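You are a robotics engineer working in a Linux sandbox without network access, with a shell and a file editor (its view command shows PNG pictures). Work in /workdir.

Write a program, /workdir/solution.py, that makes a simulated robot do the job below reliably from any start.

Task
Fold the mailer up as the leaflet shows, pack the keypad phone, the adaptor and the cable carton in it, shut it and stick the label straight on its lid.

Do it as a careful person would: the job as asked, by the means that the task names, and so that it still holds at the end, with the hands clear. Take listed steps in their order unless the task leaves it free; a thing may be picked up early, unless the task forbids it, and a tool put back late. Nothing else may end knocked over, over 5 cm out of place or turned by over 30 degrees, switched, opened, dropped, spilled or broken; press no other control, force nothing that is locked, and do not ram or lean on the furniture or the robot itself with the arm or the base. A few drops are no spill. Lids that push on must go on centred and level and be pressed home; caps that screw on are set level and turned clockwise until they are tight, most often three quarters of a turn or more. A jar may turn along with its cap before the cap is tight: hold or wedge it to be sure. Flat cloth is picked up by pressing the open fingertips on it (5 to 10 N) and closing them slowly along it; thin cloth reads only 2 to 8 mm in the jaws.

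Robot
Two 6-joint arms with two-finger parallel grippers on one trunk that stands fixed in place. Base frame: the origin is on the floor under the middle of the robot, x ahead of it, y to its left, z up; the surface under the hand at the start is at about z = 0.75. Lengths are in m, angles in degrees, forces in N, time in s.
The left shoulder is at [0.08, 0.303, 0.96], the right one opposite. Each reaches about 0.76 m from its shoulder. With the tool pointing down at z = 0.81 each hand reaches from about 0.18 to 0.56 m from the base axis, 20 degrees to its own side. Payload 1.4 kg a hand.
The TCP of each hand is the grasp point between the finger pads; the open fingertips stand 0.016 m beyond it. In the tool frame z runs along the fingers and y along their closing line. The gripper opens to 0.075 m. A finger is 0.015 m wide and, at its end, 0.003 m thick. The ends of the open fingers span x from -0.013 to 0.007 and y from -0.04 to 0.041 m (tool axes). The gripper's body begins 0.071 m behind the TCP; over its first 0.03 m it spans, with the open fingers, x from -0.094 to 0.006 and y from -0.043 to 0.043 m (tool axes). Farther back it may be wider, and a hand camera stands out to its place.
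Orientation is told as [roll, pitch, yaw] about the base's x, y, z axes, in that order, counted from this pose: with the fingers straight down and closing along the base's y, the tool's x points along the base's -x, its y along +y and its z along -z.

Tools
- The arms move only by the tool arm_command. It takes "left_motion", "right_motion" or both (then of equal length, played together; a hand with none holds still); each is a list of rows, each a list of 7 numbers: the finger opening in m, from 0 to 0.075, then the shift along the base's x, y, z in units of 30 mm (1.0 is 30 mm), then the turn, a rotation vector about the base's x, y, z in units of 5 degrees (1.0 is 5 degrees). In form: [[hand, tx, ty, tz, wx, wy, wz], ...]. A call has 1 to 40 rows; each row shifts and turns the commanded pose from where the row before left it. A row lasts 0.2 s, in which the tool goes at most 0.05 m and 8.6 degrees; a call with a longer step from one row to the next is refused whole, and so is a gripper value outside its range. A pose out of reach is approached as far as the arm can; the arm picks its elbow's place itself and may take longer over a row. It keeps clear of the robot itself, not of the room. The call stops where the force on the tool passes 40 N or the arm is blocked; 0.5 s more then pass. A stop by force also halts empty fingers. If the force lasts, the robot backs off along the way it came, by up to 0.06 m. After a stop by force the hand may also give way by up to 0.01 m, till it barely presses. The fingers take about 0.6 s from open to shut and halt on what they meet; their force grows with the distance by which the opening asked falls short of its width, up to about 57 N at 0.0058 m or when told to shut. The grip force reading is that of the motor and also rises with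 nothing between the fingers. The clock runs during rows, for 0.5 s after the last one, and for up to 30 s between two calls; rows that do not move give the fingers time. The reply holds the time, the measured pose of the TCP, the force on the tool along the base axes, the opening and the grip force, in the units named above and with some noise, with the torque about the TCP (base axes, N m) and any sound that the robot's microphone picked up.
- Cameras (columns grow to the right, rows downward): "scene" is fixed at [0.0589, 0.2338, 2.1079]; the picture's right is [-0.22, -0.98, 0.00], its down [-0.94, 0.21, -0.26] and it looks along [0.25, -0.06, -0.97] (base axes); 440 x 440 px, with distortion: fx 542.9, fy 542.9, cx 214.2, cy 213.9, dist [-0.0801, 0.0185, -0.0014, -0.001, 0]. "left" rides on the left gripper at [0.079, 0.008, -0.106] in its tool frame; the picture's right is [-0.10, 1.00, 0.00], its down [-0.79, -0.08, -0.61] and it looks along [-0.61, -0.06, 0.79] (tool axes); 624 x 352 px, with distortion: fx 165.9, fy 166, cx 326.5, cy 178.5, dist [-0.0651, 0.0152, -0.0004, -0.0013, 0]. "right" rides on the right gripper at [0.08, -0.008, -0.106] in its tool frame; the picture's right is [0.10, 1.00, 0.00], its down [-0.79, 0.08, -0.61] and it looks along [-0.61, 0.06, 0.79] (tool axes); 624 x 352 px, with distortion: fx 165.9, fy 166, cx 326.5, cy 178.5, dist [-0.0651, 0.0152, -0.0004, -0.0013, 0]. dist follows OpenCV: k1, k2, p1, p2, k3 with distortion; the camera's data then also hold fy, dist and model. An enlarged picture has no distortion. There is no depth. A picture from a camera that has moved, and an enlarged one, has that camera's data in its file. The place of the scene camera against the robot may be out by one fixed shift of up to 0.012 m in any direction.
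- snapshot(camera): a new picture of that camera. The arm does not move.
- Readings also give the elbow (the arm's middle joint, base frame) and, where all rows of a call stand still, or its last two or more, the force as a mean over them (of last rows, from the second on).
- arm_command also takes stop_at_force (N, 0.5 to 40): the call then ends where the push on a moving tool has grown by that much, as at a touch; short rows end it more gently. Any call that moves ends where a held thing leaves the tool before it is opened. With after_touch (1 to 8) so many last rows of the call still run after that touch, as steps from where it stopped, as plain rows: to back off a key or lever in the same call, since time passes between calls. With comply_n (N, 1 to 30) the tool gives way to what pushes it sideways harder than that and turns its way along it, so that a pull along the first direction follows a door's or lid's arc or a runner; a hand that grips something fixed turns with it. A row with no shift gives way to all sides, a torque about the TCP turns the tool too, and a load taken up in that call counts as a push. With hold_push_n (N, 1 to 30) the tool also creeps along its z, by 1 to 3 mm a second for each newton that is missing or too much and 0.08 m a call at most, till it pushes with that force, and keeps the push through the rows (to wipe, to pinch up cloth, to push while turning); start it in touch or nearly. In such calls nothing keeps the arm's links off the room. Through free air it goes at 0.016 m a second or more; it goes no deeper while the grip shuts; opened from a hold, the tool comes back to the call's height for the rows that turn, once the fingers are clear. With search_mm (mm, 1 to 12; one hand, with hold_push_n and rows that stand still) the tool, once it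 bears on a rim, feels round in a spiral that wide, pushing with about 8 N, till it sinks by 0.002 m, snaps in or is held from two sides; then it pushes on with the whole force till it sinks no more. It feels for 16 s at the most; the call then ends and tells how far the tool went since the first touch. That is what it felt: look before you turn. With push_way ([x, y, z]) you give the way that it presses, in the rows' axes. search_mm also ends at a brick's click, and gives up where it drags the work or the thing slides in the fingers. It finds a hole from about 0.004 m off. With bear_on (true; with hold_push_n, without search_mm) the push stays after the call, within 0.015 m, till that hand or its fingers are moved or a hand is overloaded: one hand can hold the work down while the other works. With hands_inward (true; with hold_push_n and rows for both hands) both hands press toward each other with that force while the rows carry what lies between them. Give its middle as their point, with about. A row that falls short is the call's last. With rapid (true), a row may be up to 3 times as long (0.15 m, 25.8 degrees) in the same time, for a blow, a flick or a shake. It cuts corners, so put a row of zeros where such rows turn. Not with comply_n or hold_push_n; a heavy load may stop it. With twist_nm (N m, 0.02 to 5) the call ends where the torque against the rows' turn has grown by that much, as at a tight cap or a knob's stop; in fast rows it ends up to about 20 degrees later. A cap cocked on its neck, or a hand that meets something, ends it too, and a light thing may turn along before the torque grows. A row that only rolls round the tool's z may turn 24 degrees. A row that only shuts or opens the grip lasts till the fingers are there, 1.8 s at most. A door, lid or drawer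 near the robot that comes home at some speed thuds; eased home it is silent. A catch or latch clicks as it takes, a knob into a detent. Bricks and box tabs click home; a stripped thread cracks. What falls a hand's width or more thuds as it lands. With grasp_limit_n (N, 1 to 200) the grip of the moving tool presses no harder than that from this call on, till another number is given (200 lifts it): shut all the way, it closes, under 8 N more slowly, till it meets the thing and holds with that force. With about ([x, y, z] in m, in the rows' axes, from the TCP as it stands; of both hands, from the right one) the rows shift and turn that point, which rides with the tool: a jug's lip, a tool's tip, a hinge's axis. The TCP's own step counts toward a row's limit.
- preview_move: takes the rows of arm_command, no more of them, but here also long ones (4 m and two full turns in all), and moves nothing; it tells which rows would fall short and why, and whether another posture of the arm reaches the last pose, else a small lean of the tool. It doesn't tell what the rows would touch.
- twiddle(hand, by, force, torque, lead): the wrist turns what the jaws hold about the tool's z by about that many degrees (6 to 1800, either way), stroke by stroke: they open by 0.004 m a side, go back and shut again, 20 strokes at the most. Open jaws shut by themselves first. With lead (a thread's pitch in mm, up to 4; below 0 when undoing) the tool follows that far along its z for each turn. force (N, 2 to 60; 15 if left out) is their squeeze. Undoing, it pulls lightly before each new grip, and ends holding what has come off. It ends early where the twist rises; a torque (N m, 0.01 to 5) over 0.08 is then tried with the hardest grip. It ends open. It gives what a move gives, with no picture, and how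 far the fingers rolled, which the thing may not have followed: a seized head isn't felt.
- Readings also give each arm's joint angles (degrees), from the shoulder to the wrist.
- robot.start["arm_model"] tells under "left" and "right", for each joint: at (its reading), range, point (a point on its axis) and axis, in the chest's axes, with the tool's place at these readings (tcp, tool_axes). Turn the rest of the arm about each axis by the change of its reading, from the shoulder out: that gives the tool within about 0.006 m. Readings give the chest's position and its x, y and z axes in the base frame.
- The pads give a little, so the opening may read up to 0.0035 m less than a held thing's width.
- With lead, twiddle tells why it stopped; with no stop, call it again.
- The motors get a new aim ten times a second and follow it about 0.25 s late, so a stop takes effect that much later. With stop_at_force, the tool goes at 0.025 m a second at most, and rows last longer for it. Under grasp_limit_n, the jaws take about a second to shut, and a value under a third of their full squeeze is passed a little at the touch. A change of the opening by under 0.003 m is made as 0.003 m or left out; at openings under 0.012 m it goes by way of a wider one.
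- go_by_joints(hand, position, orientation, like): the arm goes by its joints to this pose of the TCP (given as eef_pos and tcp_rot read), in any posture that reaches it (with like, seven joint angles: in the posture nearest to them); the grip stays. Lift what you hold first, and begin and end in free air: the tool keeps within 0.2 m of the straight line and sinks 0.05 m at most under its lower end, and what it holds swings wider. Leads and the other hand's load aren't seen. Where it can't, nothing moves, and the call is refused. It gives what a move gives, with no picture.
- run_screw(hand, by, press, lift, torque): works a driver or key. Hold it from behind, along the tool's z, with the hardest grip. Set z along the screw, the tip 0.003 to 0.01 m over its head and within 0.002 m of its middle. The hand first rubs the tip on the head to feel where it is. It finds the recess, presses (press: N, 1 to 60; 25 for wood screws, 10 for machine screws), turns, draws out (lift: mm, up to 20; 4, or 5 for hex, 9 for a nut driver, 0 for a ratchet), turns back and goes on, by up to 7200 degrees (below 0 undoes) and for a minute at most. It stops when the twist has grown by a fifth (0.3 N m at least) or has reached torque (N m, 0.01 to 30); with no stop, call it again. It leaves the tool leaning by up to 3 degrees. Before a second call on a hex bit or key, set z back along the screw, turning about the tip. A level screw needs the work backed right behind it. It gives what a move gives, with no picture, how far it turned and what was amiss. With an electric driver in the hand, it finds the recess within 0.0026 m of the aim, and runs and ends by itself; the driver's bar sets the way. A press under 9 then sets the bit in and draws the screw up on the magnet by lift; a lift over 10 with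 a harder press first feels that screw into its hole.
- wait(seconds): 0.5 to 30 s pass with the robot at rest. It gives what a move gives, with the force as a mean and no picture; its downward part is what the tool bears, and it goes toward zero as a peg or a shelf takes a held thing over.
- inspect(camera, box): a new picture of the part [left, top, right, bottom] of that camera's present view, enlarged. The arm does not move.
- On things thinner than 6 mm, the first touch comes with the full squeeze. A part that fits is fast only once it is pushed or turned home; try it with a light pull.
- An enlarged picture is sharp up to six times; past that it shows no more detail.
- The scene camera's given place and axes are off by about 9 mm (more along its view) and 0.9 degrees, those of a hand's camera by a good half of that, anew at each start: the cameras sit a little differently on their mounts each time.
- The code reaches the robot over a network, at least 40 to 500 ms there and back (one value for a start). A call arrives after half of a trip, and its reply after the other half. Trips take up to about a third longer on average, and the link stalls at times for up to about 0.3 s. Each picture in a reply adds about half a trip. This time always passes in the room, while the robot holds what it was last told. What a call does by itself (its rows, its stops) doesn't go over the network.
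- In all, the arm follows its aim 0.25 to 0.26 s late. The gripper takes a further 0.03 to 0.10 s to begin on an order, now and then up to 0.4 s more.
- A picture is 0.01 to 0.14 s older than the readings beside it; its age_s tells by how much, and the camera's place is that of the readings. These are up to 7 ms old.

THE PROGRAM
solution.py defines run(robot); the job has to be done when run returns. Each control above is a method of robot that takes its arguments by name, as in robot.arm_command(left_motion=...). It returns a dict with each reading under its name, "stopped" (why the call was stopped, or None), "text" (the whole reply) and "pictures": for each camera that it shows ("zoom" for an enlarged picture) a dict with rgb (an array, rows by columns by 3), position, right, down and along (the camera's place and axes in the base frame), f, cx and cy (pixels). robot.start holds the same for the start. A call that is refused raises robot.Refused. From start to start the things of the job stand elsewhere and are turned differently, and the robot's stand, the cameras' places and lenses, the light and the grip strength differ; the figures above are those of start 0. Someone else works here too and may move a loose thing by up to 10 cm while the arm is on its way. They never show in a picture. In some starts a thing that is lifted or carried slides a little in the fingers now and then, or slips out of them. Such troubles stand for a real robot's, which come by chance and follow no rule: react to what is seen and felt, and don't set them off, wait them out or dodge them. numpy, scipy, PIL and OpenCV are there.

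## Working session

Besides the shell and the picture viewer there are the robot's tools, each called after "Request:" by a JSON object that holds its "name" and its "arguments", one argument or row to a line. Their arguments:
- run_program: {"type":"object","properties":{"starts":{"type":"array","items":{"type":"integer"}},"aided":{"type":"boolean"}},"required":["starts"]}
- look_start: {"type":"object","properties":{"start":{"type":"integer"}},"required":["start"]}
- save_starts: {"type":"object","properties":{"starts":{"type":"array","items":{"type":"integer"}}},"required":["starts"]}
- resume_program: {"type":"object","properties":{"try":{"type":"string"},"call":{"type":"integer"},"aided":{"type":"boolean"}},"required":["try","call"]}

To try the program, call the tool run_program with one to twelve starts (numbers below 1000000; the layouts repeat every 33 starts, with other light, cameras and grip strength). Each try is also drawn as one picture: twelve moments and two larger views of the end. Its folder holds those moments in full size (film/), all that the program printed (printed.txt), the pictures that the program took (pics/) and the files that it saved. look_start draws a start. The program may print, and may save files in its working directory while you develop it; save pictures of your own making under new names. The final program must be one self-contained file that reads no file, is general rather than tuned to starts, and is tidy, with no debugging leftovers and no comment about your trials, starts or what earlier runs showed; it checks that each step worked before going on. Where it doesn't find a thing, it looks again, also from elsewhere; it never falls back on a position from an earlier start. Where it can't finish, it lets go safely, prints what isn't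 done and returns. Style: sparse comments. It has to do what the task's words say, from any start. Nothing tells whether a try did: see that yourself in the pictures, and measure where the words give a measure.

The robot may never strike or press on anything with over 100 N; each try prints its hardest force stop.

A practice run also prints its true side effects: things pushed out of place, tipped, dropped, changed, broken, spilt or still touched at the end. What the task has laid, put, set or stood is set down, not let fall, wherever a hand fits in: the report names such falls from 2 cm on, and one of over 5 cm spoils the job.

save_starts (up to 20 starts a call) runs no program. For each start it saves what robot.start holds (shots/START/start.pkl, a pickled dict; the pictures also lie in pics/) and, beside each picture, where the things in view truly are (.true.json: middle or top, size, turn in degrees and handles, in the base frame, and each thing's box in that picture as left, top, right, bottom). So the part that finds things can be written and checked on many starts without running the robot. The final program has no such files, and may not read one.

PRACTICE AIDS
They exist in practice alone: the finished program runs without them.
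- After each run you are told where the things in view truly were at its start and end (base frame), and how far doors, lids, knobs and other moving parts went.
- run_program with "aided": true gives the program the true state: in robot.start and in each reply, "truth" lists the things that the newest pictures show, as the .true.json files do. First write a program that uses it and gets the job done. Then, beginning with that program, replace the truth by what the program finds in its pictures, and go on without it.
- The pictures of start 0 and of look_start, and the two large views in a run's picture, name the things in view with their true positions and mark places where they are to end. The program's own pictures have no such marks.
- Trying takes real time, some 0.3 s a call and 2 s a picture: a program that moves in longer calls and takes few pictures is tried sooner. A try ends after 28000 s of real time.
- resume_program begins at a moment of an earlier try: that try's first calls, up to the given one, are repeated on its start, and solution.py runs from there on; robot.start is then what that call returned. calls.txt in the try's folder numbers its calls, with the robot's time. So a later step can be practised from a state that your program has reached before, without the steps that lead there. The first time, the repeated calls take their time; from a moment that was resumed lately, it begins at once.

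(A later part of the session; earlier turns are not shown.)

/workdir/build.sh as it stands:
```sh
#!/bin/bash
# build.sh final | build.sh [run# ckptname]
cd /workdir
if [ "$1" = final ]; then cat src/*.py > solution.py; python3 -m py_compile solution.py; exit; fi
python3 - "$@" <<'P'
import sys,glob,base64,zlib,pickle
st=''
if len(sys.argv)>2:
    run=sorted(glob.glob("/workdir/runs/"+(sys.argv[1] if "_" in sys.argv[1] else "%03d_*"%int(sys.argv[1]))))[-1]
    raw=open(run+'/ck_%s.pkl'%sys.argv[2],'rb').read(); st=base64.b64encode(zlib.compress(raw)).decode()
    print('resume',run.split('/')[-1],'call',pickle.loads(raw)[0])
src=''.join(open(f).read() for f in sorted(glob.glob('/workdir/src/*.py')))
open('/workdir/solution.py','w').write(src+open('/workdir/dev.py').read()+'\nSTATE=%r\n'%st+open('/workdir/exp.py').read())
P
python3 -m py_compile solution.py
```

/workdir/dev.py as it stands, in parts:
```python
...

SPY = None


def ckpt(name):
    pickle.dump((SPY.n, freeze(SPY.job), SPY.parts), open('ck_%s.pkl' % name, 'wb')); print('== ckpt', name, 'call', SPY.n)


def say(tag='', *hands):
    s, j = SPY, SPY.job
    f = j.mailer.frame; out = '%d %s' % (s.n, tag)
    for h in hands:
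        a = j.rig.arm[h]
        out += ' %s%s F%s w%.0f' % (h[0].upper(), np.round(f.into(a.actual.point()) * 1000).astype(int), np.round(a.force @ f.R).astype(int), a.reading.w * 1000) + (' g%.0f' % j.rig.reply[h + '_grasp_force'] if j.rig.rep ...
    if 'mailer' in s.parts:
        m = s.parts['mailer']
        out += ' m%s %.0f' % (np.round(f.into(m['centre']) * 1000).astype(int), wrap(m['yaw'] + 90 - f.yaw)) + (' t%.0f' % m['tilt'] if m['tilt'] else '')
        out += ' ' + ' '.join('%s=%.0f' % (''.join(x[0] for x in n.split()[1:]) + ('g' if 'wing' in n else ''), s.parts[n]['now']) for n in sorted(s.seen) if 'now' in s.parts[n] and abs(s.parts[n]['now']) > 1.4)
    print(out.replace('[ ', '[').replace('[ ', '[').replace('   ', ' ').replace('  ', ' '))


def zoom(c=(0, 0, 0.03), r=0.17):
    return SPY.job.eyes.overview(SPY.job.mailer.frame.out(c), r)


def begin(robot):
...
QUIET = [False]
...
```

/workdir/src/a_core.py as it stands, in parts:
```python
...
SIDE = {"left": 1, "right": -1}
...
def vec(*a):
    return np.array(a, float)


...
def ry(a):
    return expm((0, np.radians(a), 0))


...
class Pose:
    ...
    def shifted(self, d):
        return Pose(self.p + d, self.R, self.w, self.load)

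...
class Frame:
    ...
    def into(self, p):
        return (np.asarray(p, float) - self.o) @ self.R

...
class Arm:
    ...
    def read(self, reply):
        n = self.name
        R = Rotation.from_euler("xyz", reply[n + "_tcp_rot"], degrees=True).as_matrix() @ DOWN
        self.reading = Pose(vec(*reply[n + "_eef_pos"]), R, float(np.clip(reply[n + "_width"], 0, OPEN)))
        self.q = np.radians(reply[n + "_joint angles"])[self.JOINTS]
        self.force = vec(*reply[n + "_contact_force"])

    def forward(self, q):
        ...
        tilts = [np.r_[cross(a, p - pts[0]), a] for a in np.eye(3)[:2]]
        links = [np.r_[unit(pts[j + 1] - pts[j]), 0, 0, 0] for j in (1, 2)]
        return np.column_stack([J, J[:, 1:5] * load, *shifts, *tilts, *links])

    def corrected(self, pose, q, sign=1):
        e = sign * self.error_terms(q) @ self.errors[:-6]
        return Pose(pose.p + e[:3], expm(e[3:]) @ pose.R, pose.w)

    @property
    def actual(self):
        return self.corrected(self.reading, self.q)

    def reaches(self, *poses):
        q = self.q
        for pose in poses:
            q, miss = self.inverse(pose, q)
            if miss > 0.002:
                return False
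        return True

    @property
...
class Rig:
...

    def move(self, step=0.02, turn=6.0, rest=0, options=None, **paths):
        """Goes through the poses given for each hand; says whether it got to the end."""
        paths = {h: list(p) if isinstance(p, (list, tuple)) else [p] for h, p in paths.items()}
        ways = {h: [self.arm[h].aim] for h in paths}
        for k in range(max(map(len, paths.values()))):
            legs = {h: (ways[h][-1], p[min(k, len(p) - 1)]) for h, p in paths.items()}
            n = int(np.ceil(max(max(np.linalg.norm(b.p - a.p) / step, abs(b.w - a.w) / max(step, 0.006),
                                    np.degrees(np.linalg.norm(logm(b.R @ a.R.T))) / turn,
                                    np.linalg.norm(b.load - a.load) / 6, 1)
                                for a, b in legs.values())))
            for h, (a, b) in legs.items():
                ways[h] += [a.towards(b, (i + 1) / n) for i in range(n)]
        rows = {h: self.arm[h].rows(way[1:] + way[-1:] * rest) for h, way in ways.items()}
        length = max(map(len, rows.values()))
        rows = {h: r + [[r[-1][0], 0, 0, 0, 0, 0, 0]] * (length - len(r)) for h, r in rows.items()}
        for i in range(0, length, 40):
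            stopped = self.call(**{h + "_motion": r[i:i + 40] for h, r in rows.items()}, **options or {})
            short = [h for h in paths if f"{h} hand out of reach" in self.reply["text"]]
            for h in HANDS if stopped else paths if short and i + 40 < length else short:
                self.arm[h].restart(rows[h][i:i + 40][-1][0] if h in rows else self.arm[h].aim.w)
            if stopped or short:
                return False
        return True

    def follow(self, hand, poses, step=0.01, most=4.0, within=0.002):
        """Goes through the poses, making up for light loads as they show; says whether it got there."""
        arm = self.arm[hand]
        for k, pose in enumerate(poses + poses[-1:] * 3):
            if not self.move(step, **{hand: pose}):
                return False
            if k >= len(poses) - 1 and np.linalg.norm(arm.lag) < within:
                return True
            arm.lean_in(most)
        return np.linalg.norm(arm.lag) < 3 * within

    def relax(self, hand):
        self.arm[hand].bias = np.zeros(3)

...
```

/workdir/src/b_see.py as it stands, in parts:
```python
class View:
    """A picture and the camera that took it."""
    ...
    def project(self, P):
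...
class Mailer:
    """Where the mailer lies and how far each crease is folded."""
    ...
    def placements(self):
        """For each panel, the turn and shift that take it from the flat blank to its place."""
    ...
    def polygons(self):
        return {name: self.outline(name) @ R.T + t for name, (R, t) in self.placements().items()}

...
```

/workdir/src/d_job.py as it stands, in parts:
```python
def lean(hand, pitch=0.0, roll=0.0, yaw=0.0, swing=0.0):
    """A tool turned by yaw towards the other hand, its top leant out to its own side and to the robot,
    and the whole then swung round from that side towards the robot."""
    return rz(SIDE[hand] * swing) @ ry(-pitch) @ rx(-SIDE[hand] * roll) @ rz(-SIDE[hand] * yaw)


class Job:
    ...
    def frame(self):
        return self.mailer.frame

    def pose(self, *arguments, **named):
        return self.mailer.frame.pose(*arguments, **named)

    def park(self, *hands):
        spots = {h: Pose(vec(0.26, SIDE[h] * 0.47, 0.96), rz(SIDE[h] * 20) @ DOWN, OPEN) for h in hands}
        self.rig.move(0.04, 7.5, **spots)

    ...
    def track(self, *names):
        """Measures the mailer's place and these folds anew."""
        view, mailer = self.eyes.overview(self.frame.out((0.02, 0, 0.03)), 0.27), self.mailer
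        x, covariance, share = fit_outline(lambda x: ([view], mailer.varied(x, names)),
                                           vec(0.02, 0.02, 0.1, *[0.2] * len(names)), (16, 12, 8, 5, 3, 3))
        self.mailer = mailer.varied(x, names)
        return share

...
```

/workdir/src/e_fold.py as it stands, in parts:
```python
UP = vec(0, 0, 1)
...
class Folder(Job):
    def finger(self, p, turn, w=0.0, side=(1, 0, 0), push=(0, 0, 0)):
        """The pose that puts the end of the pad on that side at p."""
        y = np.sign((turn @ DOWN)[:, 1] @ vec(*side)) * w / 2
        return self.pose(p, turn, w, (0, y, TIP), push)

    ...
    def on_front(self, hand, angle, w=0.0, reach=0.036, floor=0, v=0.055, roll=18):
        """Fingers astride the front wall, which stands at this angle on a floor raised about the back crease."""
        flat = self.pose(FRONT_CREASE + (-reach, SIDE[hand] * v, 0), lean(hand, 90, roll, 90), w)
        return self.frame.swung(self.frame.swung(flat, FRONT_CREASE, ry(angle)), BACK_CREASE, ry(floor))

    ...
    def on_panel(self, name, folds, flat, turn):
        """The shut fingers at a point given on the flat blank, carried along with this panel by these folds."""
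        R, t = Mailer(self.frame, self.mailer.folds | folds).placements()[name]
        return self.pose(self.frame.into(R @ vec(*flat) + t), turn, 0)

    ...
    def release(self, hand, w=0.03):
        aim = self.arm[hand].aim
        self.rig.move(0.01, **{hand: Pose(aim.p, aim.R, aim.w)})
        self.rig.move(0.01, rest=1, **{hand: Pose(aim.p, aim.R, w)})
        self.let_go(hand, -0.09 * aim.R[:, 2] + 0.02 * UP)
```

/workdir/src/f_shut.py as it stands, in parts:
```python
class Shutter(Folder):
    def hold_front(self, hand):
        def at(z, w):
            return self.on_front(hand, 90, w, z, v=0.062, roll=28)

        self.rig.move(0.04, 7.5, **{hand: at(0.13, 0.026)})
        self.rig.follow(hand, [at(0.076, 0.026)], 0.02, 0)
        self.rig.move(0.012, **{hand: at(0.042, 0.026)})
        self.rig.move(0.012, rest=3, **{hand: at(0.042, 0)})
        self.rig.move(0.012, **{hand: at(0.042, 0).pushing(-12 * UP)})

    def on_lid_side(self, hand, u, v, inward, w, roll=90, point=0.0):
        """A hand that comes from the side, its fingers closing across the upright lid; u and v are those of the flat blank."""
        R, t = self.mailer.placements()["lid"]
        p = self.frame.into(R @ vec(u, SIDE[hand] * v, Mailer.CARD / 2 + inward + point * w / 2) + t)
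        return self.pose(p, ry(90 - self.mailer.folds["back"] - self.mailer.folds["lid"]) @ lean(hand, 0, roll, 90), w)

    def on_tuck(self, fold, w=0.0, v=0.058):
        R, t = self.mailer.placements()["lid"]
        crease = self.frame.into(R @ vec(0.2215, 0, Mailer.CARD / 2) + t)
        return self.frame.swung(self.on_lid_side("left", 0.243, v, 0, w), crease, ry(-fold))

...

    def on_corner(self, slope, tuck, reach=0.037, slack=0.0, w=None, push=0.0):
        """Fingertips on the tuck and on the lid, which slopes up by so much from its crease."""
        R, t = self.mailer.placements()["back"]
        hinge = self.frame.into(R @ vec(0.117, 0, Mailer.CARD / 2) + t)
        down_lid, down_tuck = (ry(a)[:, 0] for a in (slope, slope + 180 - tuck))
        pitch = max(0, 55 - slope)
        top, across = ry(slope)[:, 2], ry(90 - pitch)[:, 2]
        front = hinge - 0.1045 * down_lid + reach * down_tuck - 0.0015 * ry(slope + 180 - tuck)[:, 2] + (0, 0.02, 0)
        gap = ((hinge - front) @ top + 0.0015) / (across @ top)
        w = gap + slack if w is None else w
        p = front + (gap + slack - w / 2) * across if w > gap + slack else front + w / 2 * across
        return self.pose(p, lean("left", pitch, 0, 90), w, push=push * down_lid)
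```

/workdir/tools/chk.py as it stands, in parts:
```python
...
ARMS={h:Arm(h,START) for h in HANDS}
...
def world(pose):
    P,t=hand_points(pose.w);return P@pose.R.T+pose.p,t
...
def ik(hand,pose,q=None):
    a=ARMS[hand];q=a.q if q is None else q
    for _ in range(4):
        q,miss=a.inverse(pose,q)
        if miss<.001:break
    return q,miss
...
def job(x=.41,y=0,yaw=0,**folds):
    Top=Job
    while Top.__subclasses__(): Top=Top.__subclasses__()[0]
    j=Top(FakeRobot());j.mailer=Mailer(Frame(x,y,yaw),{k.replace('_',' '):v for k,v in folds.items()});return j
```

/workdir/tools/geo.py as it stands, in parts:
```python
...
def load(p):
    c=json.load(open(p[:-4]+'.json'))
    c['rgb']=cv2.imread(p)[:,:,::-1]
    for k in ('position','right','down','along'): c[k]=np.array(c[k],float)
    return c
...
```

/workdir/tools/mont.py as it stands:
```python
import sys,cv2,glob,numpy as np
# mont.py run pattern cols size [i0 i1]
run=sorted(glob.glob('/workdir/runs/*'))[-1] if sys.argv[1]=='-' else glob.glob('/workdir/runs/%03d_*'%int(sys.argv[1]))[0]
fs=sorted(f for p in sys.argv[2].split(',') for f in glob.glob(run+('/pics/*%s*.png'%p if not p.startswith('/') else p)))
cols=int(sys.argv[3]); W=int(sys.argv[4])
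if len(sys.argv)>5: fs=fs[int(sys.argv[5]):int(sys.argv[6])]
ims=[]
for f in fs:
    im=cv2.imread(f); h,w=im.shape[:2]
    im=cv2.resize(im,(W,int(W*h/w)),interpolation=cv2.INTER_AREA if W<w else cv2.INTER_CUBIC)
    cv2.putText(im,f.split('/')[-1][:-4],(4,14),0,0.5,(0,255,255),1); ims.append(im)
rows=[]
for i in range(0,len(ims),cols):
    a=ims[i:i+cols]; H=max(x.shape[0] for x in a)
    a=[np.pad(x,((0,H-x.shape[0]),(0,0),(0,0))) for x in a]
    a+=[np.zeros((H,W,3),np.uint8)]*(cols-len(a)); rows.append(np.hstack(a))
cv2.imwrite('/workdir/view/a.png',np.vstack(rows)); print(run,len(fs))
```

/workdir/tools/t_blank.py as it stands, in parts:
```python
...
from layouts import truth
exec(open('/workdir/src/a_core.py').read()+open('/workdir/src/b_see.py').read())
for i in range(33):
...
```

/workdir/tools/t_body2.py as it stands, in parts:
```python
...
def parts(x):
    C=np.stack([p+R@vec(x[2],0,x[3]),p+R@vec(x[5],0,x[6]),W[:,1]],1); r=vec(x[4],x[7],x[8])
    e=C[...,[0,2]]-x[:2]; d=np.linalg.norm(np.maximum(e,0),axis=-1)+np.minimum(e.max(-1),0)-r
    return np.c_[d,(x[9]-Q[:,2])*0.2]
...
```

```bash
cd /workdir; python3 - <<'E'
s=open('src/f_shut.py').read()
a=s.index('    def on_lid_side'); b=s.index('    def on_corner')
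s=s[:a]+'''    def on_tuck(self, fold, twist=0, w=0.022, v=0.068):
        """Fingers astride the tuck from the right; they bear on it when twisted by some 25 degrees."""
        R, t = Mailer(self.frame, self.mailer.folds | {"tuck": fold}).placements()["tuck"]
        p = self.frame.into(R @ vec(0.2495, -v, Mailer.CARD / 2 + twist / 10000) + t)
        return self.pose(p, lean("right", 0, 70, fold - 90 + twist), w, (0, 0, 0.004))

    def fold_tuck(self):
        move = self.rig.move
        move(0.04, 7.5, right=self.on_tuck(0, 15, 0.05, 0.14).shifted(0.02 * UP))
        self.rig.follow("right", [self.on_tuck(0, 15, 0.05, 0.105)], 0.02, 0)
        move(0.015, right=[self.on_tuck(0, 15, 0.04), self.on_tuck(0, 25)])
        self.rig.follow("right", [self.on_tuck(a, 32) for a in (20, 42, 64, 85, 105, 122)], most=2, within=0.005)
        self.rig.relax("right")
        move(0.015, right=[self.on_tuck(a, 15) for a in (100, 80)] + [self.on_tuck(64, 0, 0.03)])
        move(0.03, right=self.on_tuck(64, 0, 0.03, 0.15).shifted(0.02 * UP))
        self.mailer.folds["tuck"] = 64

    def on_wing(self, hand, fold, out=0.04, behind=0.004):
        turn = lean(hand, 0, np.interp(fold, (60, 170), (55, 63)), 15, np.interp(fold, (0, 60, 140, 170), (-8, 0, 45, 55)))
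        return self.on_panel(f"{hand} wing", {f"{hand} wing": fold}, (0.162, SIDE[hand] * (0.0845 + out), -behind), turn)

    def fold_wing(self, hand):
        move = self.rig.move
        move(0.04, 7.5, **{hand: self.on_wing(hand, 0, 0.085, 0.02).shifted(0.03 * UP)})
        move(0.02, **{hand: self.on_wing(hand, 0, behind=0.018)})
        self.rig.follow(hand, [self.on_wing(hand, a) for a in (25, 50, 75, 100, 125, 150, 170, 184)], most=6, within=0.004)
        self.rig.relax(hand)
        move(0.015, **{hand: [self.on_wing(hand, a) for a in (150, 125, 100, 75)] + [self.on_wing(hand, 70, behind=0.05)]})
        self.mailer.folds[f"{hand} wing"] = 92

'''+s[b:]
s=s.replace("pitch = max(0, 55 - slope)","pitch = max(12, 55 - slope)")
open('src/f_shut.py','w').write(s)
E
cat > exp.py <<'E'
def run(robot):
    j=begin(robot)
    j.mailer.folds|={'front':89,'back':87,'lid':0}
    j.hold_front('left'); j.fold_tuck(); zoom((0,0,.08)); ckpt('tuck'); j.fold_wing('right'); j.park('right'); j.release('left',0.026); j.park('left'); zoom((0,0,.08))
    j.hold_front('right'); j.fold_wing('left'); j.park('left'); j.release('right',0.026); j.park('right'); zoom((0,0,.08)); ckpt('wings')
    j.track('back','lid','tuck')
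E
./build.sh 62 tray
```

```text
resume 062_start22 call 278
```

Request:
{"name": "resume_program", "arguments": {
  "try": "062_start22",
  "call": 278,
  "aided": true
}}

```text
start 22: the program ran to its end; ended at 602 s after 63 calls; force stops 0; side effects: none; picture: runs/063_start22/film.png
truly, at the start (base frame, m): mailer middle [0.383, -0.005, 0.751], turned -96.0 degrees; keypad phone middle [0.407, 0.303, 0.758], turned 165.0 degrees; mailer inside top [0.387, -0.005, 0.753], turned -96.0 degrees; adaptor middle [0.557, 0.204, 0.761], turned -84.0 degrees; cable carton middle [0.68, 0.129, 0.759], turned 166.0 degrees; label middle [0.544, -0.313, 0.825], turned -106.0 degrees; mailer right front ear middle [0.287, -0.111, 0.751], turned to -0.0 degrees (shut 90.0, open 0.0); mailer right outer wall middle [0.369, -0.132, 0.751], turned to -0.0 degrees (shut 90.0, open 0.0); mailer right wall top middle [0.365, -0.166, 0.751], turned to 0.0 degrees (shut 90.0, open 0.0); mailer front wall middle [0.299, 0.005, 0.751], turned to -0.0 degrees (shut 90.0, open 0.0); mailer right inner wall middle [0.361, -0.2, 0.751], turned to 0.0 degrees (shut 90.0, open 0.0); mailer right back ear middle [0.454, -0.13, 0.751], turned to 0.0 degrees (shut 90.0, open 0.0); mailer back wall middle [0.468, -0.014, 0.751], turned to -0.0 degrees (shut 90.0, open 0.0); mailer left front ear middle [0.313, 0.12, 0.751], turned to -0.0 degrees (shut 90.0, open 0.0); mailer left wall top middle [0.401, 0.157, 0.751], turned to 0.0 degrees (shut 90.0, open 0.0); mailer left inner wall middle [0.405, 0.191, 0.751], turned to 0.0 degrees (shut 90.0, open 0.0)
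truly, at the end (base frame, m): mailer middle [0.41, 0.096, 0.751], turned -90.0 degrees; keypad phone middle [0.407, 0.303, 0.758], turned 165.0 degrees; mailer inside top [0.414, 0.096, 0.753], turned -90.0 degrees; adaptor middle [0.557, 0.204, 0.761], turned -84.0 degrees; cable carton middle [0.68, 0.129, 0.759], turned 166.0 degrees; label middle [0.544, -0.313, 0.825], turned -106.0 degrees; blue lead middle [0.403, 0.513, 0.752]; green lead middle [0.403, 0.401, 0.752]; blue plug middle [0.511, 0.489, 0.755], turned -90.0 degrees; green plug middle [0.512, 0.425, 0.756], turned -90.0 degrees; blue plug middle [0.51, 0.537, 0.754], turned -90.0 degrees; green plug middle [0.512, 0.377, 0.756], turned -90.0 degrees; mailer left wall top middle [0.41, 0.189, 0.815], turned to 84.3 degrees (shut 90.0, open 0.0); mailer left front ear middle [0.379, 0.189, 0.782], turned to 89.5 degrees (shut 90.0, open 0.0); mailer left lid wing middle [0.443, 0.179, 0.868], turned to 95.9 degrees (shut 90.0, open 0.0); mailer left outer wall middle [0.41, 0.192, 0.783], turned to 89.6 degrees (shut 90.0, open 0.0)
truly, parts that move: mailer right front ear turns from 90 (shut) to 0 (open) degrees: -0 at the start, -0 to 90.1 on the way, 89.5 at the end; mailer right outer wall turns from 90 (shut) to 0 (open) degrees: -0 at the start, -0 to 90.4 on the way, 89.6 at the end; mailer right wall top turns from 90 (shut) to 0 (open) degrees: 0 at the start, 0 to 99.2 on the way, 83.6 at the end; mailer front wall turns from 90 (shut) to 0 (open) degrees: -0 at the start, -0 to 91.2 on the way, 89.2 at the end; mailer right inner wall turns from 90 (shut) to 0 (open) degrees: 0 at the start, 0 to 109.2 on the way, 95.7 at the end; mailer right back ear turns from 90 (shut) to 0 (open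) degrees: 0 at the start, 0 to 90 on the way, 89.5 at the end; mailer back wall turns from 90 (shut) to 0 (open) degrees: -0 at the start, -0 to 90 on the way, 89.2 at the end; mailer left front ear turns from 90 (shut) to 0 (open) degrees: -0 at the start, -0 to 90.5 on the way, 89.5 at the end
8 follow+4 R[-56 -64 75] F[-1 0 -1] w26 m[18 0 1] 3 bw=90 fw=90 rbe=90 rfe=90 riw=96 rlwg=2 row=90 rwt=84 tf=51
319 follow+4 R[-51 -61 79] F[3 1 0] w26 m[18 0 1] 3 bw=90 fw=90 rbe=90 rfe=90 riw=96 rlwg=2 row=90 rwt=84 tf=51
320 hold_fron+6 R[-54 -62 44] F[0 -1 1] w26 m[18 -1 1] 3 bw=90 fw=90 lfe=90 rbe=90 rfe=90 riw=96 row=90 rwt=84
321 hold_fron+7 R[-54 -62 44] F[1 0 2] w3 g56 m[10 -2 2] 0 bw=90 fw=90 lfe=90 rbe=90 rfe=90 riw=96 row=90 rwt=84
322 hold_fron+8 R[-56 -64 41] F[0 0 14] w3 g56 m[10 -2 2] 0 t1 bw=90 fw=90 lfe=90 rbe=90 rfe=90 riw=96 row=90 rwt=84
323 fold_wing+2 L[128 185 60] F[-5 -3 0] w0 m[10 -2 2] 0 t1 bw=90 fw=90 llwg=2 rbe=90 rfe=90 riw=96 row=90 rwt=84
324 fold_wing+3 L[91 130 98] F[3 1 -1] w0 m[10 -2 2] 0 t1 fw=90 lbe=90 llwg=2 low=90 lwt=84 rbe=90 rfe=90 riw=96 row=90 rwt=84
325 follow+4 L[51 126 106] F[4 1 0] w0 m[10 -2 3] 0 t1 fw=91 lbe=90 llwg=9 low=90 lwt=84 rbe=90 rfe=90 riw=96 row=90 rwt=84
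326 follow+4 L[39 118 107] F[6 3 0] w0 m[9 -2 4] 1 t2 fw=91 lbe=90 llwg=17 low=90 lwt=84 rbe=90 rfe=90 riw=96 row=90 rwt=84
327 follow+4 L[28 105 110] F[5 3 1] w0 m[9 -2 4] 1 t3 fw=91 lbe=90 llwg=43 low=90 lwt=84 rbe=90 rfe=90 riw=96 row=90 rwt=84
328 follow+4 L[8 80 111] F[1 3 0] w0 m[9 -2 3] 1 t1 fw=90 lbe=90 liw=95 llwg=102 low=90 lwt=84 rfe=90 riw=96 row=90 rwt=84
329 follow+4 L[19 63 110] F[0 2 0] w0 m[10 -2 2] 0 fw=89 liw=95 llwg=127 low=90 lwt=84 l=-2 rfe=90 riw=96 row=90 rwt=84
330 follow+4 L[31 49 111] F[0 0 -1] w0 m[10 -2 1] 0 fw=89 lbe=90 liw=95 llwg=150 lwt=84 l=-3 rfe=90 riw=96 row=90 rwt=84
331 follow+4 L[46 43 112] F[0 1 2] w0 m[10 -2 1] 0 fw=89 llwg=171 lwt=84 l=-4 rbe=90 rfe=90 riw=96 row=90 rwt=84 tf=51
332 follow+4 L[53 40 106] F[-5 1 0] w0 m[10 -2 1] 0 bw=86 fw=89 lbe=89 llwg=172 lwt=84 l=-7 rfe=90 riw=96 row=90 rwt=84
333 follow+4 L[56 43 108] F[-3 1 1] w0 m[10 -3 1] 0 fw=89 lbe=89 llwg=172 lwt=84 l=-8 rfe=90 riw=96 row=90 rwt=84 tf=51
334 fold_wing+6 L[38 148 108] F[-1 -1 0] w0 m[10 -2 2] 0 fw=89 lbe=90 llwg=96 low=90 lwt=84 rbe=90 rfe=90 riw=96 row=90 rwt=84
336 release+2 R[-55 -62 45] F[-1 -2 -2] w3 g56 m[10 -2 2] 0 bw=89 fw=89 lfe=90 rbe=90 rfe=90 riw=96 row=90 rwt=84
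337 release+3 R[-54 -61 46] F[0 -1 0] w26 m[11 -2 1] 0 bw=89 fw=89 lfe=90 rbe=90 rfe=90 riw=96 row=90 rwt=84
338 let_go+4 R[-54 -102 142] F[1 2 -1] w26 m[11 -2 1] 0 bw=89 fw=89 rbe=90 rfe=90 riw=96 row=90 rwt=84 tf=51
== ckpt wings call 340
   track [401.  99.] 0.5 {'back': 92, 'lid': -6, 'tuck': 75} 0.42
341 seen m[9 -3 1] -1 lfe=90 llwg=96 low=90 lwt=84
```

```bash
cd /workdir; head -42 runs/063_start22/printed.txt | sed -E 's/ (lfe|rfe|lbe|rbe|low|row|liw|riw|lwt|rwt|fw)=[0-9]+//g'; python3 tools/mont.py 63 zoom 4 400
```

```text
279 hold_fron+4 L[-54 60 131] F[-3 0 -1] w26 m[16 -6 1] 0 bw=89 llwg=2
280 follow+4 L[-55 59 76] F[1 0 0] w26 m[16 -6 1] 0 bw=89 llwg=2
281 follow+4 L[-56 62 76] F[2 -1 0] w26 m[16 -6 1] 0 bw=89 llwg=2
282 follow+4 L[-55 62 77] F[2 -1 -1] w26 m[16 -6 1] 0 bw=89 llwg=2
283 hold_fron+6 L[-53 63 44] F[0 0 2] w26 m[16 -6 1] 0 bw=89 llwg=2
284 hold_fron+7 L[-52 63 44] F[0 -1 1] w3 g56 m[13 -6 1] 0 bw=89 llwg=2
285 hold_fron+8 L[-54 65 42] F[0 0 18] w3 g56 m[12 -6 2] 0 bw=89 llwg=2
286 fold_tuck+2 R[63 -129 210] F[2 -1 1] w50 m[12 -6 2] 0 bw=89 llwg=2
287 follow+4 R[64 -91 196] F[0 -1 1] w50 m[12 -6 2] 0 bw=89 llwg=2
288 follow+4 R[63 -94 193] F[0 1 1] w50 m[12 -6 2] 0 bw=89 llwg=2
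289 fold_tuck+4 R[63 -59 192] F[-4 -2 0] w22 m[12 -6 2] 0 llwg=2
290 follow+4 R[50 -59 190] F[-1 -1 0] w22 g3 m[13 -5 2] 0 llwg=2 tf=11
  [291] >> the left forearm leant on something, up to 6 N
291 follow+4 R[49 -58 186] F[1 -1 -1] w23 g10 m[13 -5 2] 0 llwg=2 tf=35
292 follow+4 R[30 -60 177] F[2 -1 1] w22 g5 m[15 -4 1] 1 l=5 tf=56
293 follow+4 R[34 -59 167] F[1 -3 1] w22 g3 m[17 -3 2] 3 l=4 tf=80
  [294] STOP stopped in row 4 (right hand): the held thing left the tool; the comma
294 follow+4 R[35 -61 160] F[0 -1 0] w22 g2 m[19 -2 2] 3 l=4 tf=98
295 fold_tuck+7 R[41 -55 179] F[0 -1 1] w31 m[20 0 1] 3 l=2 tf=51
296 fold_tuck+8 R[40 -138 194] F[-1 1 -2] w31 m[19 0 2] 3 bw=90 llwg=2 l=2
== ckpt tuck call 297
298 fold_wing+2 R[84 -168 139] F[-2 0 0] w0 m[19 0 1] 3 bw=90 llwg=2 l=2
299 fold_wing+3 R[82 -125 111] F[1 0 0] w0 m[19 0 1] 3
300 follow+4 R[53 -127 103] F[4 -1 0] w0 m[19 -1 3] 3 t1 rlwg=3
301 follow+4 R[33 -113 113] F[4 0 -1] w0 m[19 0 3] 3 t1
302 follow+4 R[22 -98 115] F[3 1 -1] w0 m[19 0 2] 3 t1 rlwg=2
303 follow+4 R[20 -83 108] F[3 1 0] w0 m[19 0 2] 3 t1 rlwg=2
304 follow+4 R[26 -65 111] F[2 1 -1] w0 m[19 0 2] 3 t1 rlwg=2
305 follow+4 R[38 -52 114] F[0 0 2] w0 m[19 0 2] 3 t1 l=2 rlwg=2
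306 follow+4 R[47 -48 108] F[0 -1 0] w0 m[19 0 2] 3 l=2 rlwg=2
307 follow+4 R[56 -42 112] F[-2 -1 1] w0 m[19 0 2] 3 l=2 rlwg=2 tf=51
308 fold_wing+6 R[42 -145 111] F[-4 0 -1] w0 m[19 0 2] 3 rlwg=2
310 release+2 L[-50 64 44] F[1 1 3] w3 g56 m[19 -1 2] 3 bw=90 llwg=2 l=2
311 release+3 L[-52 64 43] F[0 0 0] w26 m[18 0 1] 3 bw=90 llwg=2
312 let_go+4 L[-56 108 140] F[-1 0 -2] w26 m[18 0 1] 3 bw=90 llwg=2 tf=51
315 hold_fron+4 R[-52 -61 132] F[-3 -2 0] w26 m[18 0 1] 3 bw=90 rlwg=2 tf=51
316 follow+4 R[-52 -59 79] F[1 0 1] w26 m[18 0 1] 3 bw=90 rlwg=2 tf=51
317 follow+4 R[-55 -63 75] F[1 0 0] w26 m[18 0 1] 3 bw=90 rlwg=2 tf=51
318 follow+4 R[-56 -64 75] F[-1 0 -1] w26 m[18 0 1] 3 bw=90 rlwg=2 tf=51
319 follow+4 R[-51 -61 79] F[3 1 0] w26 m[18 0 1] 3 bw=90 rlwg=2 tf=51
320 hold_fron+6 R[-54 -62 44] F[0 -1 1] w26 m[18 -1 1] 3 bw=90
321 hold_fron+7 R[-54 -62 44] F[1 0 2] w3 g56 m[10 -2 2] 0 bw=90
/workdir/runs/063_start22 4
```

View /workdir/view/a.png

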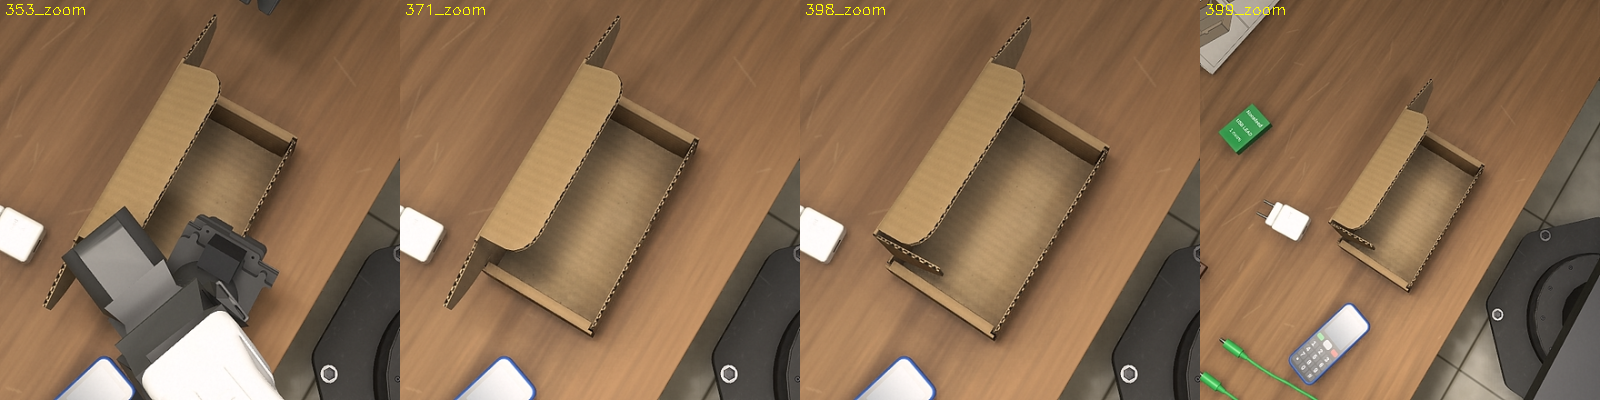

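```bash
cd /workdir
cat > /tmp/t.py <<'E'
exec(open('/workdir/tools/opt.py').read())
a=ARMS['left']
p,R,J,pts=a.forward(a.zero)
print(np.degrees(a.zero))
for k in range(6): print(k,pts[k],(pts[k]-p)@R,J[3:,k]@R)
j=job(.406,.095)
pose=j.on_front('left',90,.003,.042,v=.062,roll=28)
q,m=ik('left',pose); p,R,J,pts=a.forward(q); print(np.degrees(q)); print(j.frame.into(pts), J[3:].T)
import json
print(json.load(open('runs/063_start22/pics/353_zoom.json')))
c=json.load(open('runs/063_start22/pics/353_zoom.json')); c['rgb']=cv2.imread('runs/063_start22/pics/353_zoom.png')
v=View(c); im=cv2.resize(c['rgb'],None,fx=2,fy=2,interpolation=cv2.INTER_CUBIC)
off=vec(.011,-.004,0)*0
for P,col in ((pts,(0,0,255)),(world(pose)[0][::7],(0,255,0))):
    for x,y in v.project(P+off)*2: cv2.circle(im,(int(x),int(y)),5 if col[2] else 1,col,-1)
for poly in Mailer(j.frame,{'front':89,'back':89,'tuck':51}).polygons().values(): cv2.polylines(im,[(v.project(poly)*2).astype(np.int32)],True,(255,255,0))
cv2.imwrite('view/a.png',im)
E
python3 /tmp/t.py
```

```text
[25.33  6.06 88.77 84.64 90.44 25.15]
0 [0.06  0.3   0.919] [0.229 0.126 0.1  ] [ 0.011 -0.003  1.   ]
1 [0.078 0.291 0.96 ] [0.21  0.117 0.059] [-0.425  0.905  0.008]
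2 [0.103 0.279 1.223] [ 0.182  0.106 -0.203] [-0.425  0.905  0.008]
3 [0.329 0.173 1.262] [-0.044  0.001 -0.24 ] [-0.425  0.905  0.008]
4 [0.365 0.156 1.188] [-0.08  -0.017 -0.166] [-0.905 -0.425 -0.   ]
5 [0.33  0.173 1.152] [-0.044  0.    -0.131] [-0.  0. -1.]
[ 18.228  18.224 125.718  26.608  63.527 -69.541]
[[-0.346  0.205  0.169]
 [-0.327  0.199  0.21 ]
 [-0.249  0.173  0.461]
 [-0.066  0.113  0.298]
 [-0.017  0.097  0.232]
 [-0.054  0.092  0.194]] [[ 0.     0.    -1.   ]
 [ 0.313  0.95   0.   ]
 [ 0.313  0.95   0.   ]
 [ 0.313  0.95   0.   ]
 [ 0.937 -0.309  0.164]
 [ 0.     0.469  0.883]]
{'position': [0.3014, 0.2321, 1.7524], 'right': [-0.8396, -0.5432, 0.0], 'down': [-0.5096, 0.7878, -0.346], 'along': [0.1879, -0.2905, -0.9382], 'f': 1175.4, 'cx': 239.0, 'cy': 15.2, 'age_s': 0.042}
```

View /workdir/view/a.png

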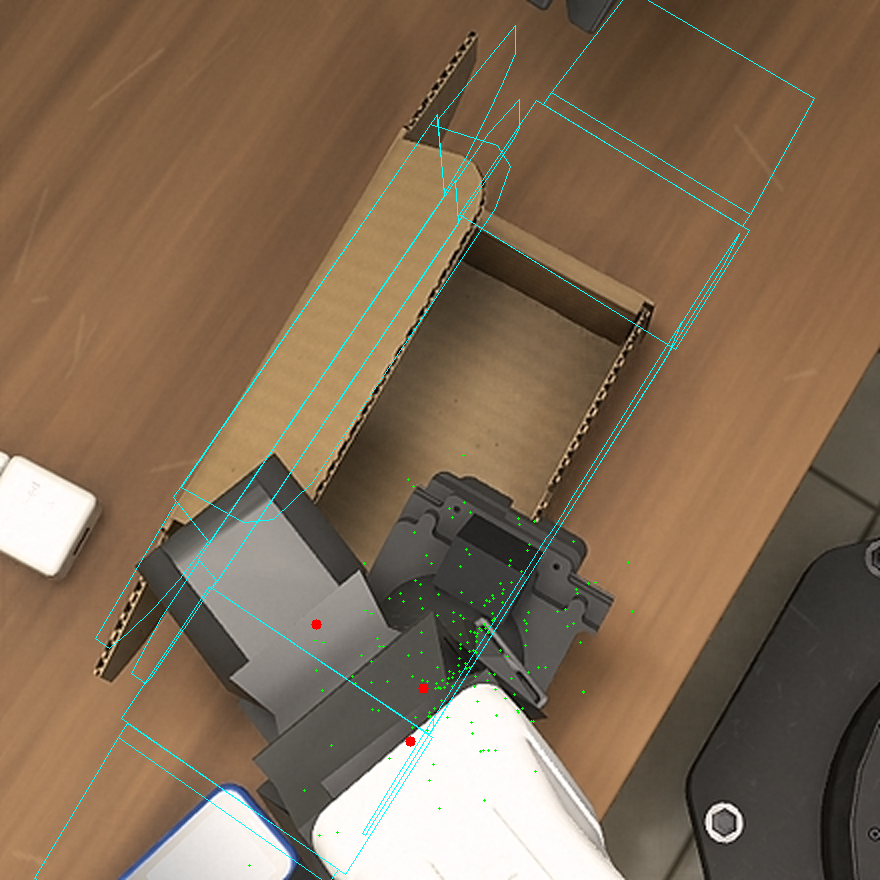

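```bash
cd /workdir; python3 - <<'E'
s=open('src/f_shut.py').read()
s=s.replace("z, v=0.062, roll=28)","z, v=0.045, roll=48)").replace("at(0.042,","at(0.044,")
s=s.replace("fold, out=0.04, behind","fold, out=0.035, behind").replace("(0.162, SIDE","(0.167, SIDE").replace("(-8, 0, 45, 55)","(-3, 0, 45, 55)")
s=s.replace("t = Mailer(self.frame, self.mailer.folds | {\"tuck\": fold}).placements()[\"tuck\"]\n        p = self.frame.into(R @ vec(0.2495,","t = Mailer(self.frame, self.mailer.folds | {\"tuck\": fold}).placements()[\"tuck\"]\n        p = self.frame.into(R @ vec(0.2505,")
a=s.index('    def on_corner')
s=s[:a]+'''    def on_corner(self, slope, tuck, w=0.043, reach=0.037, push=0.0):
        """The front fingertip on the tuck, the other towards the lid, which slopes up so much from its crease."""
        R, t = self.mailer.placements()["back"]
        hinge = self.frame.into(R @ vec(0.117, 0.01, Mailer.CARD / 2) + t)
        down_lid, flap = ry(slope)[:, 0], ry(slope + 180 - tuck)
        p = hinge - 0.1045 * down_lid + flap @ vec(reach, 0, -0.0015)
        return self.finger(p, lean("left", max(12, 55 - slope), 0, 90), w, (-1, 0, 0), push * down_lid)

    def shut_lid(self):
        move, rest = self.rig.move, self.mailer.folds["tuck"]
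        slope = 180 - self.mailer.folds["back"] - self.mailer.folds["lid"]
        first = self.on_corner(slope, rest)
        move(0.04, 7.5, left=first.shifted(0.045 * UP))
        self.rig.follow("left", [first.shifted(0.008 * UP)], 0.02, 0)
        way = ((86, 72, 3), (78, 88, 5), (68, 102, 7), (57, 112, 8), (46, 116, 6), (36, 116, 4), (26, 116, 3))
        self.rig.follow("left", [self.on_corner(a, b, push=f) for a, b, f in way], most=3, within=0.004)
'''
open('src/f_shut.py','w').write(s)
s=open('src/a_core.py').read()
s=s.replace("""            if not self.move(step, **{hand: pose}):
                return False
""","""            if not self.move(step, **{hand: pose}) and not self.slipped:
                return False
""").replace("""    def move(self, step""","""    @property
    def slipped(self):
        return "left the tool" in (self.reply.get("stopped") or "")

    def move(self, step""")
open('src/a_core.py','w').write(s)
s=open('dev.py').read()
s=s.replace("if 'now' in s.parts[n] and abs(s.parts[n]['now']) > 1.4)","if 'now' in s.parts[n] and abs(s.parts[n]['now']) > 1.4 and (not ONLY or any(o in n for o in ONLY)))").replace("SPY = None\n","SPY = None\nONLY = []\n")
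open('dev.py','w').write(s)
E
cat > exp.py <<'E'
def run(robot):
    j=begin(robot); ONLY[:]=['lid','tuck','back wall']
    j.mailer.folds|={'front':89,'back':87,'lid':0}
    QUIET[0]=1; j.hold_front('left'); QUIET[0]=0; j.fold_tuck(); ckpt('tuck'); j.fold_wing('right'); QUIET[0]=1; j.park('right'); j.release('left',0.026); j.park('left')
    j.hold_front('right'); j.fold_wing('left'); say('wing'); j.park('left'); j.release('right',0.026); j.park('right'); zoom((0,0,.08)); ckpt('wings')
    QUIET[0]=0; j.mailer.folds|={'back':88,'lid':0,'tuck':SPY.parts['mailer tuck flap']['now']}
    j.shut_lid(); zoom((0,0,.08)); ckpt('cup')
E
./build.sh 62 tray; grep -o "mailer [a-z ]*tuck[a-z ]*" -r shots/*/pics/*.true.json | cut -d: -f2 | sort | uniq -c
```

```text
resume 062_start22 call 278
     12 mailer tuck flap
```

Request:
{"name": "resume_program", "arguments": {
  "try": "062_start22",
  "call": 278,
  "aided": true
}}

```text
start 22: the program ran to its end; ended at 624 s after 75 calls; force stops 0; side effects: mp box lid is still touched; mp box flap is still touched; picture: runs/064_start22/film.png
truly, at the start (base frame, m): mailer middle [0.383, -0.005, 0.751], turned -96.0 degrees; keypad phone middle [0.407, 0.303, 0.758], turned 165.0 degrees; mailer inside top [0.387, -0.005, 0.753], turned -96.0 degrees; adaptor middle [0.557, 0.204, 0.761], turned -84.0 degrees; cable carton middle [0.68, 0.129, 0.759], turned 166.0 degrees; label middle [0.544, -0.313, 0.825], turned -106.0 degrees; mailer right front ear middle [0.287, -0.111, 0.751], turned to -0.0 degrees (shut 90.0, open 0.0); mailer right outer wall middle [0.369, -0.132, 0.751], turned to -0.0 degrees (shut 90.0, open 0.0); mailer right wall top middle [0.365, -0.166, 0.751], turned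 to 0.0 degrees (shut 90.0, open 0.0); mailer front wall middle [0.299, 0.005, 0.751], turned to -0.0 degrees (shut 90.0, open 0.0); mailer right inner wall middle [0.361, -0.2, 0.751], turned to 0.0 degrees (shut 90.0, open 0.0); mailer right back ear middle [0.454, -0.13, 0.751], turned to 0.0 degrees (shut 90.0, open 0.0); mailer back wall middle [0.468, -0.014, 0.751], turned to -0.0 degrees (shut 90.0, open 0.0); mailer left front ear middle [0.313, 0.12, 0.751], turned to -0.0 degrees (shut 90.0, open 0.0); mailer left wall top middle [0.401, 0.157, 0.751], turned to 0.0 degrees (shut 90.0, open 0.0); mailer left inner wall middle [0.405, 0.191, 0.751], turned to 0.0 degrees (shut 90.0, open 0.0)
truly, at the end (base frame, m): mailer middle [0.385, 0.09, 0.751], turned -90.0 degrees; keypad phone middle [0.407, 0.303, 0.758], turned 165.0 degrees; mailer inside top [0.389, 0.09, 0.753], turned -90.0 degrees; adaptor middle [0.557, 0.204, 0.761], turned -84.0 degrees; cable carton middle [0.68, 0.129, 0.759], turned 166.0 degrees; label middle [0.544, -0.313, 0.825], turned -106.0 degrees; mailer lid middle [0.412, 0.09, 0.86], turned to 27.9 degrees (shut 90.0, open 0.0); mailer tuck flap middle [0.378, 0.09, 0.879], turned to 132.5 degrees (shut 90.0, open 0.0); mailer back wall middle [0.438, 0.09, 0.783], turned to 91.2 degrees (shut 90.0, open 0.0); mailer right lid wing middle [0.392, 0.004, 0.849], turned to 84.9 degrees (shut 90.0, open 0.0); mailer front wall middle [0.331, 0.09, 0.783], turned to 90.3 degrees (shut 90.0, open 0.0); mailer left wall top middle [0.385, 0.183, 0.815], turned to 85.5 degrees (shut 90.0, open 0.0); mailer left lid wing middle [0.401, 0.195, 0.855], turned to 31.3 degrees (shut 90.0, open 0.0); mailer right wall top middle [0.385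, -0.002, 0.815], turned to 83.6 degrees (shut 90.0, open 0.0); mailer left inner wall middle [0.385, 0.179, 0.784], turned to 93.8 degrees (shut 90.0, open 0.0); mailer left outer wall middle [0.385, 0.186, 0.783], turned to 89.6 degrees (shut 90.0, open 0.0)
truly, parts that move: mailer right front ear turns from 90 (shut) to 0 (open) degrees: -0 at the start, -0 to 89.5 on the way, 89.5 at the end; mailer right outer wall turns from 90 (shut) to 0 (open) degrees: -0 at the start, -0 to 89.6 on the way, 89.6 at the end; mailer right wall top turns from 90 (shut) to 0 (open) degrees: 0 at the start, 0 to 83.6 on the way, 83.6 at the end; mailer front wall turns from 90 (shut) to 0 (open) degrees: -0 at the start, -0 to 91.2 on the way, 90.3 at the end; mailer right inner wall turns from 90 (shut) to 0 (open) degrees: 0 at the start, 0 to 95.8 on the way, 95.7 at the end; mailer right back ear turns from 90 (shut) to 0 (open) degrees: 0 at the start, 0 to 0 on the way, 0 at the end; mailer back wall turns from 90 (shut) to 0 (open) degrees: -0 at the start, -0 to 91.2 on the way, 91.2 at the end; mailer left front ear turns from 90 (shut) to 0 (open) degrees: -0 at the start, -0 to 89.5 on the way, 89.5 at the end
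 (right hand): the held thing left the tool; the comma
293 follow+4 R[35 -62 160] F[-1 0 -1] w22 m[15 -2 2] 3 bw=89 l=2 tf=99
294 follow+4 R[40 -60 151] F[-2 -4 2] w22 g3 m[18 2 2] 4 bw=89 l=2 tf=116
295 fold_tuck+7 R[41 -54 180] F[1 0 1] w31 m[17 1 1] 3 bw=90 llwg=2 l=2 tf=61
296 fold_tuck+8 R[41 -140 196] F[2 -1 -1] w31 m[17 0 1] 2 bw=90 llwg=2 l=2
== ckpt tuck call 296
297 fold_wing+2 R[84 -166 144] F[-5 0 0] w0 m[17 0 1] 2 bw=90 llwg=2 l=2
298 fold_wing+3 R[82 -119 115] F[2 -1 0] w0 m[17 0 1] 2 bw=90 llwg=2
299 follow+4 R[61 -120 112] F[5 -1 -1] w0 m[16 -1 2] 1 t1 bw=91 rlwg=8
300 follow+4 R[46 -116 114] F[6 -2 -1] w0 m[15 -2 3] 1 t1 bw=91 rlwg=20
301 follow+4 R[29 -100 118] F[3 -1 0] w0 m[14 -2 3] 1 t1 l=6 rlwg=54
302 follow+4 R[14 -81 110] F[2 -1 -1] w0 m[15 -1 2] 1 l=2 rlwg=92
303 follow+4 R[25 -67 113] F[2 0 -2] w0 m[15 -1 2] 1 rlwg=113
304 follow+4 R[37 -55 116] F[0 -2 1] w0 m[16 -1 2] 2 l=-3 rlwg=132 tf=61
305 follow+4 R[46 -51 113] F[-3 -3 2] w0 m[17 0 2] 2 l=-4 rlwg=142 tf=61
306 follow+4 R[56 -46 117] F[-3 -1 1] w0 m[17 0 2] 2 l=-5 rlwg=158 tf=61
307 follow+4 R[56 -46 116] F[-1 0 0] w0 m[18 0 2] 2 l=-5 rlwg=158 tf=61
308 fold_wing+6 R[48 -142 113] F[-2 -1 0] w0 m[17 -1 2] 2 bw=89 rlwg=85
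333 wing m[11 -13 2] 0 t1 llwg=37 rlwg=84
== ckpt wings call 339
340 shut_lid+4 L[49 13 236] F[-4 2 -2] w43 m[9 -3 1] 0 bw=91 llwg=36 rlwg=84 tf=60
341 follow+4 L[48 14 196] F[3 -3 2] w43 m[9 -3 1] 0 bw=91 llwg=36 rlwg=84 tf=60
342 follow+4 L[50 11 204] F[-1 1 -1] w43 m[9 -3 1] 0 bw=91 llwg=36 rlwg=84 tf=60
343 follow+4 L[33 11 178] F[2 -2 3] w43 m[9 -3 1] 0 bw=91 llwg=36 l=4 rlwg=84 tf=80
344 follow+4 L[22 11 165] F[0 0 4] w43 m[9 -3 1] 0 bw=91 llwg=36 l=10 rlwg=84 tf=94
345 follow+4 L[15 11 147] F[1 1 5] w43 m[9 -3 1] 0 bw=91 llwg=36 l=14 rlwg=84 tf=115
346 follow+4 L[13 10 128] F[1 0 3] w43 m[9 -3 1] 0 bw=91 llwg=36 l=14 rlwg=84 tf=130
347 follow+4 L[9 6 116] F[2 0 3] w44 g4 m[4 -5 1] 0 bw=91 llwg=36 l=15 rlwg=84 tf=134
  [348] STOP stopped in row 2 (left hand): the held thing left the tool; the comman
348 follow+4 L[-2 4 105] F[1 1 0] w43 m[-11 -8 2] 0 bw=91 llwg=36 l=17 rlwg=84 tf=135
349 follow+4 L[-4 3 97] F[2 -1 3] w43 g3 m[-11 -8 1] 0 bw=91 llwg=36 l=26 rlwg=84 tf=135
350 follow+4 L[-8 3 93] F[0 2 4] w43 g3 m[-11 -8 1] 0 bw=91 llwg=34 l=27 rlwg=85 tf=133
351 follow+4 L[-9 3 92] F[2 -1 6] w43 g3 m[-11 -8 1] 0 bw=91 llwg=33 l=28 rlwg=85 tf=133
352 follow+4 L[-12 3 92] F[2 -1 5] w43 g4 m[-14 -8 1] 0 bw=91 llwg=32 l=28 rlwg=85 tf=133
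== ckpt cup call 353
```

```bash
cd /workdir; python3 tools/mont.py 64 zoom 2 440; cat runs/064_start22/calls.txt | tail -45 | cut -c1-150 | head -24
```

```text
/workdir/runs/064_start22 2
309 547.4 s arm_command
310 548.4 s arm_command
311 550.5 s arm_command
312 552.5 s arm_command
313 556.6 s arm_command
314 560.7 s arm_command
315 562.1 s arm_command
316 563.1 s arm_command
317 564.5 s arm_command
318 566.7 s arm_command
319 568.1 s arm_command
320 571.1 s arm_command
321 572.5 s arm_command
322 574.0 s arm_command
323 575.2 s arm_command
324 576.4 s arm_command
325 577.8 s arm_command
326 579.2 s arm_command
327 580.5 s arm_command
328 581.7 s arm_command
329 582.9 s arm_command
330 583.8 s arm_command
331 584.9 s arm_command
332 585.9 s arm_command
```

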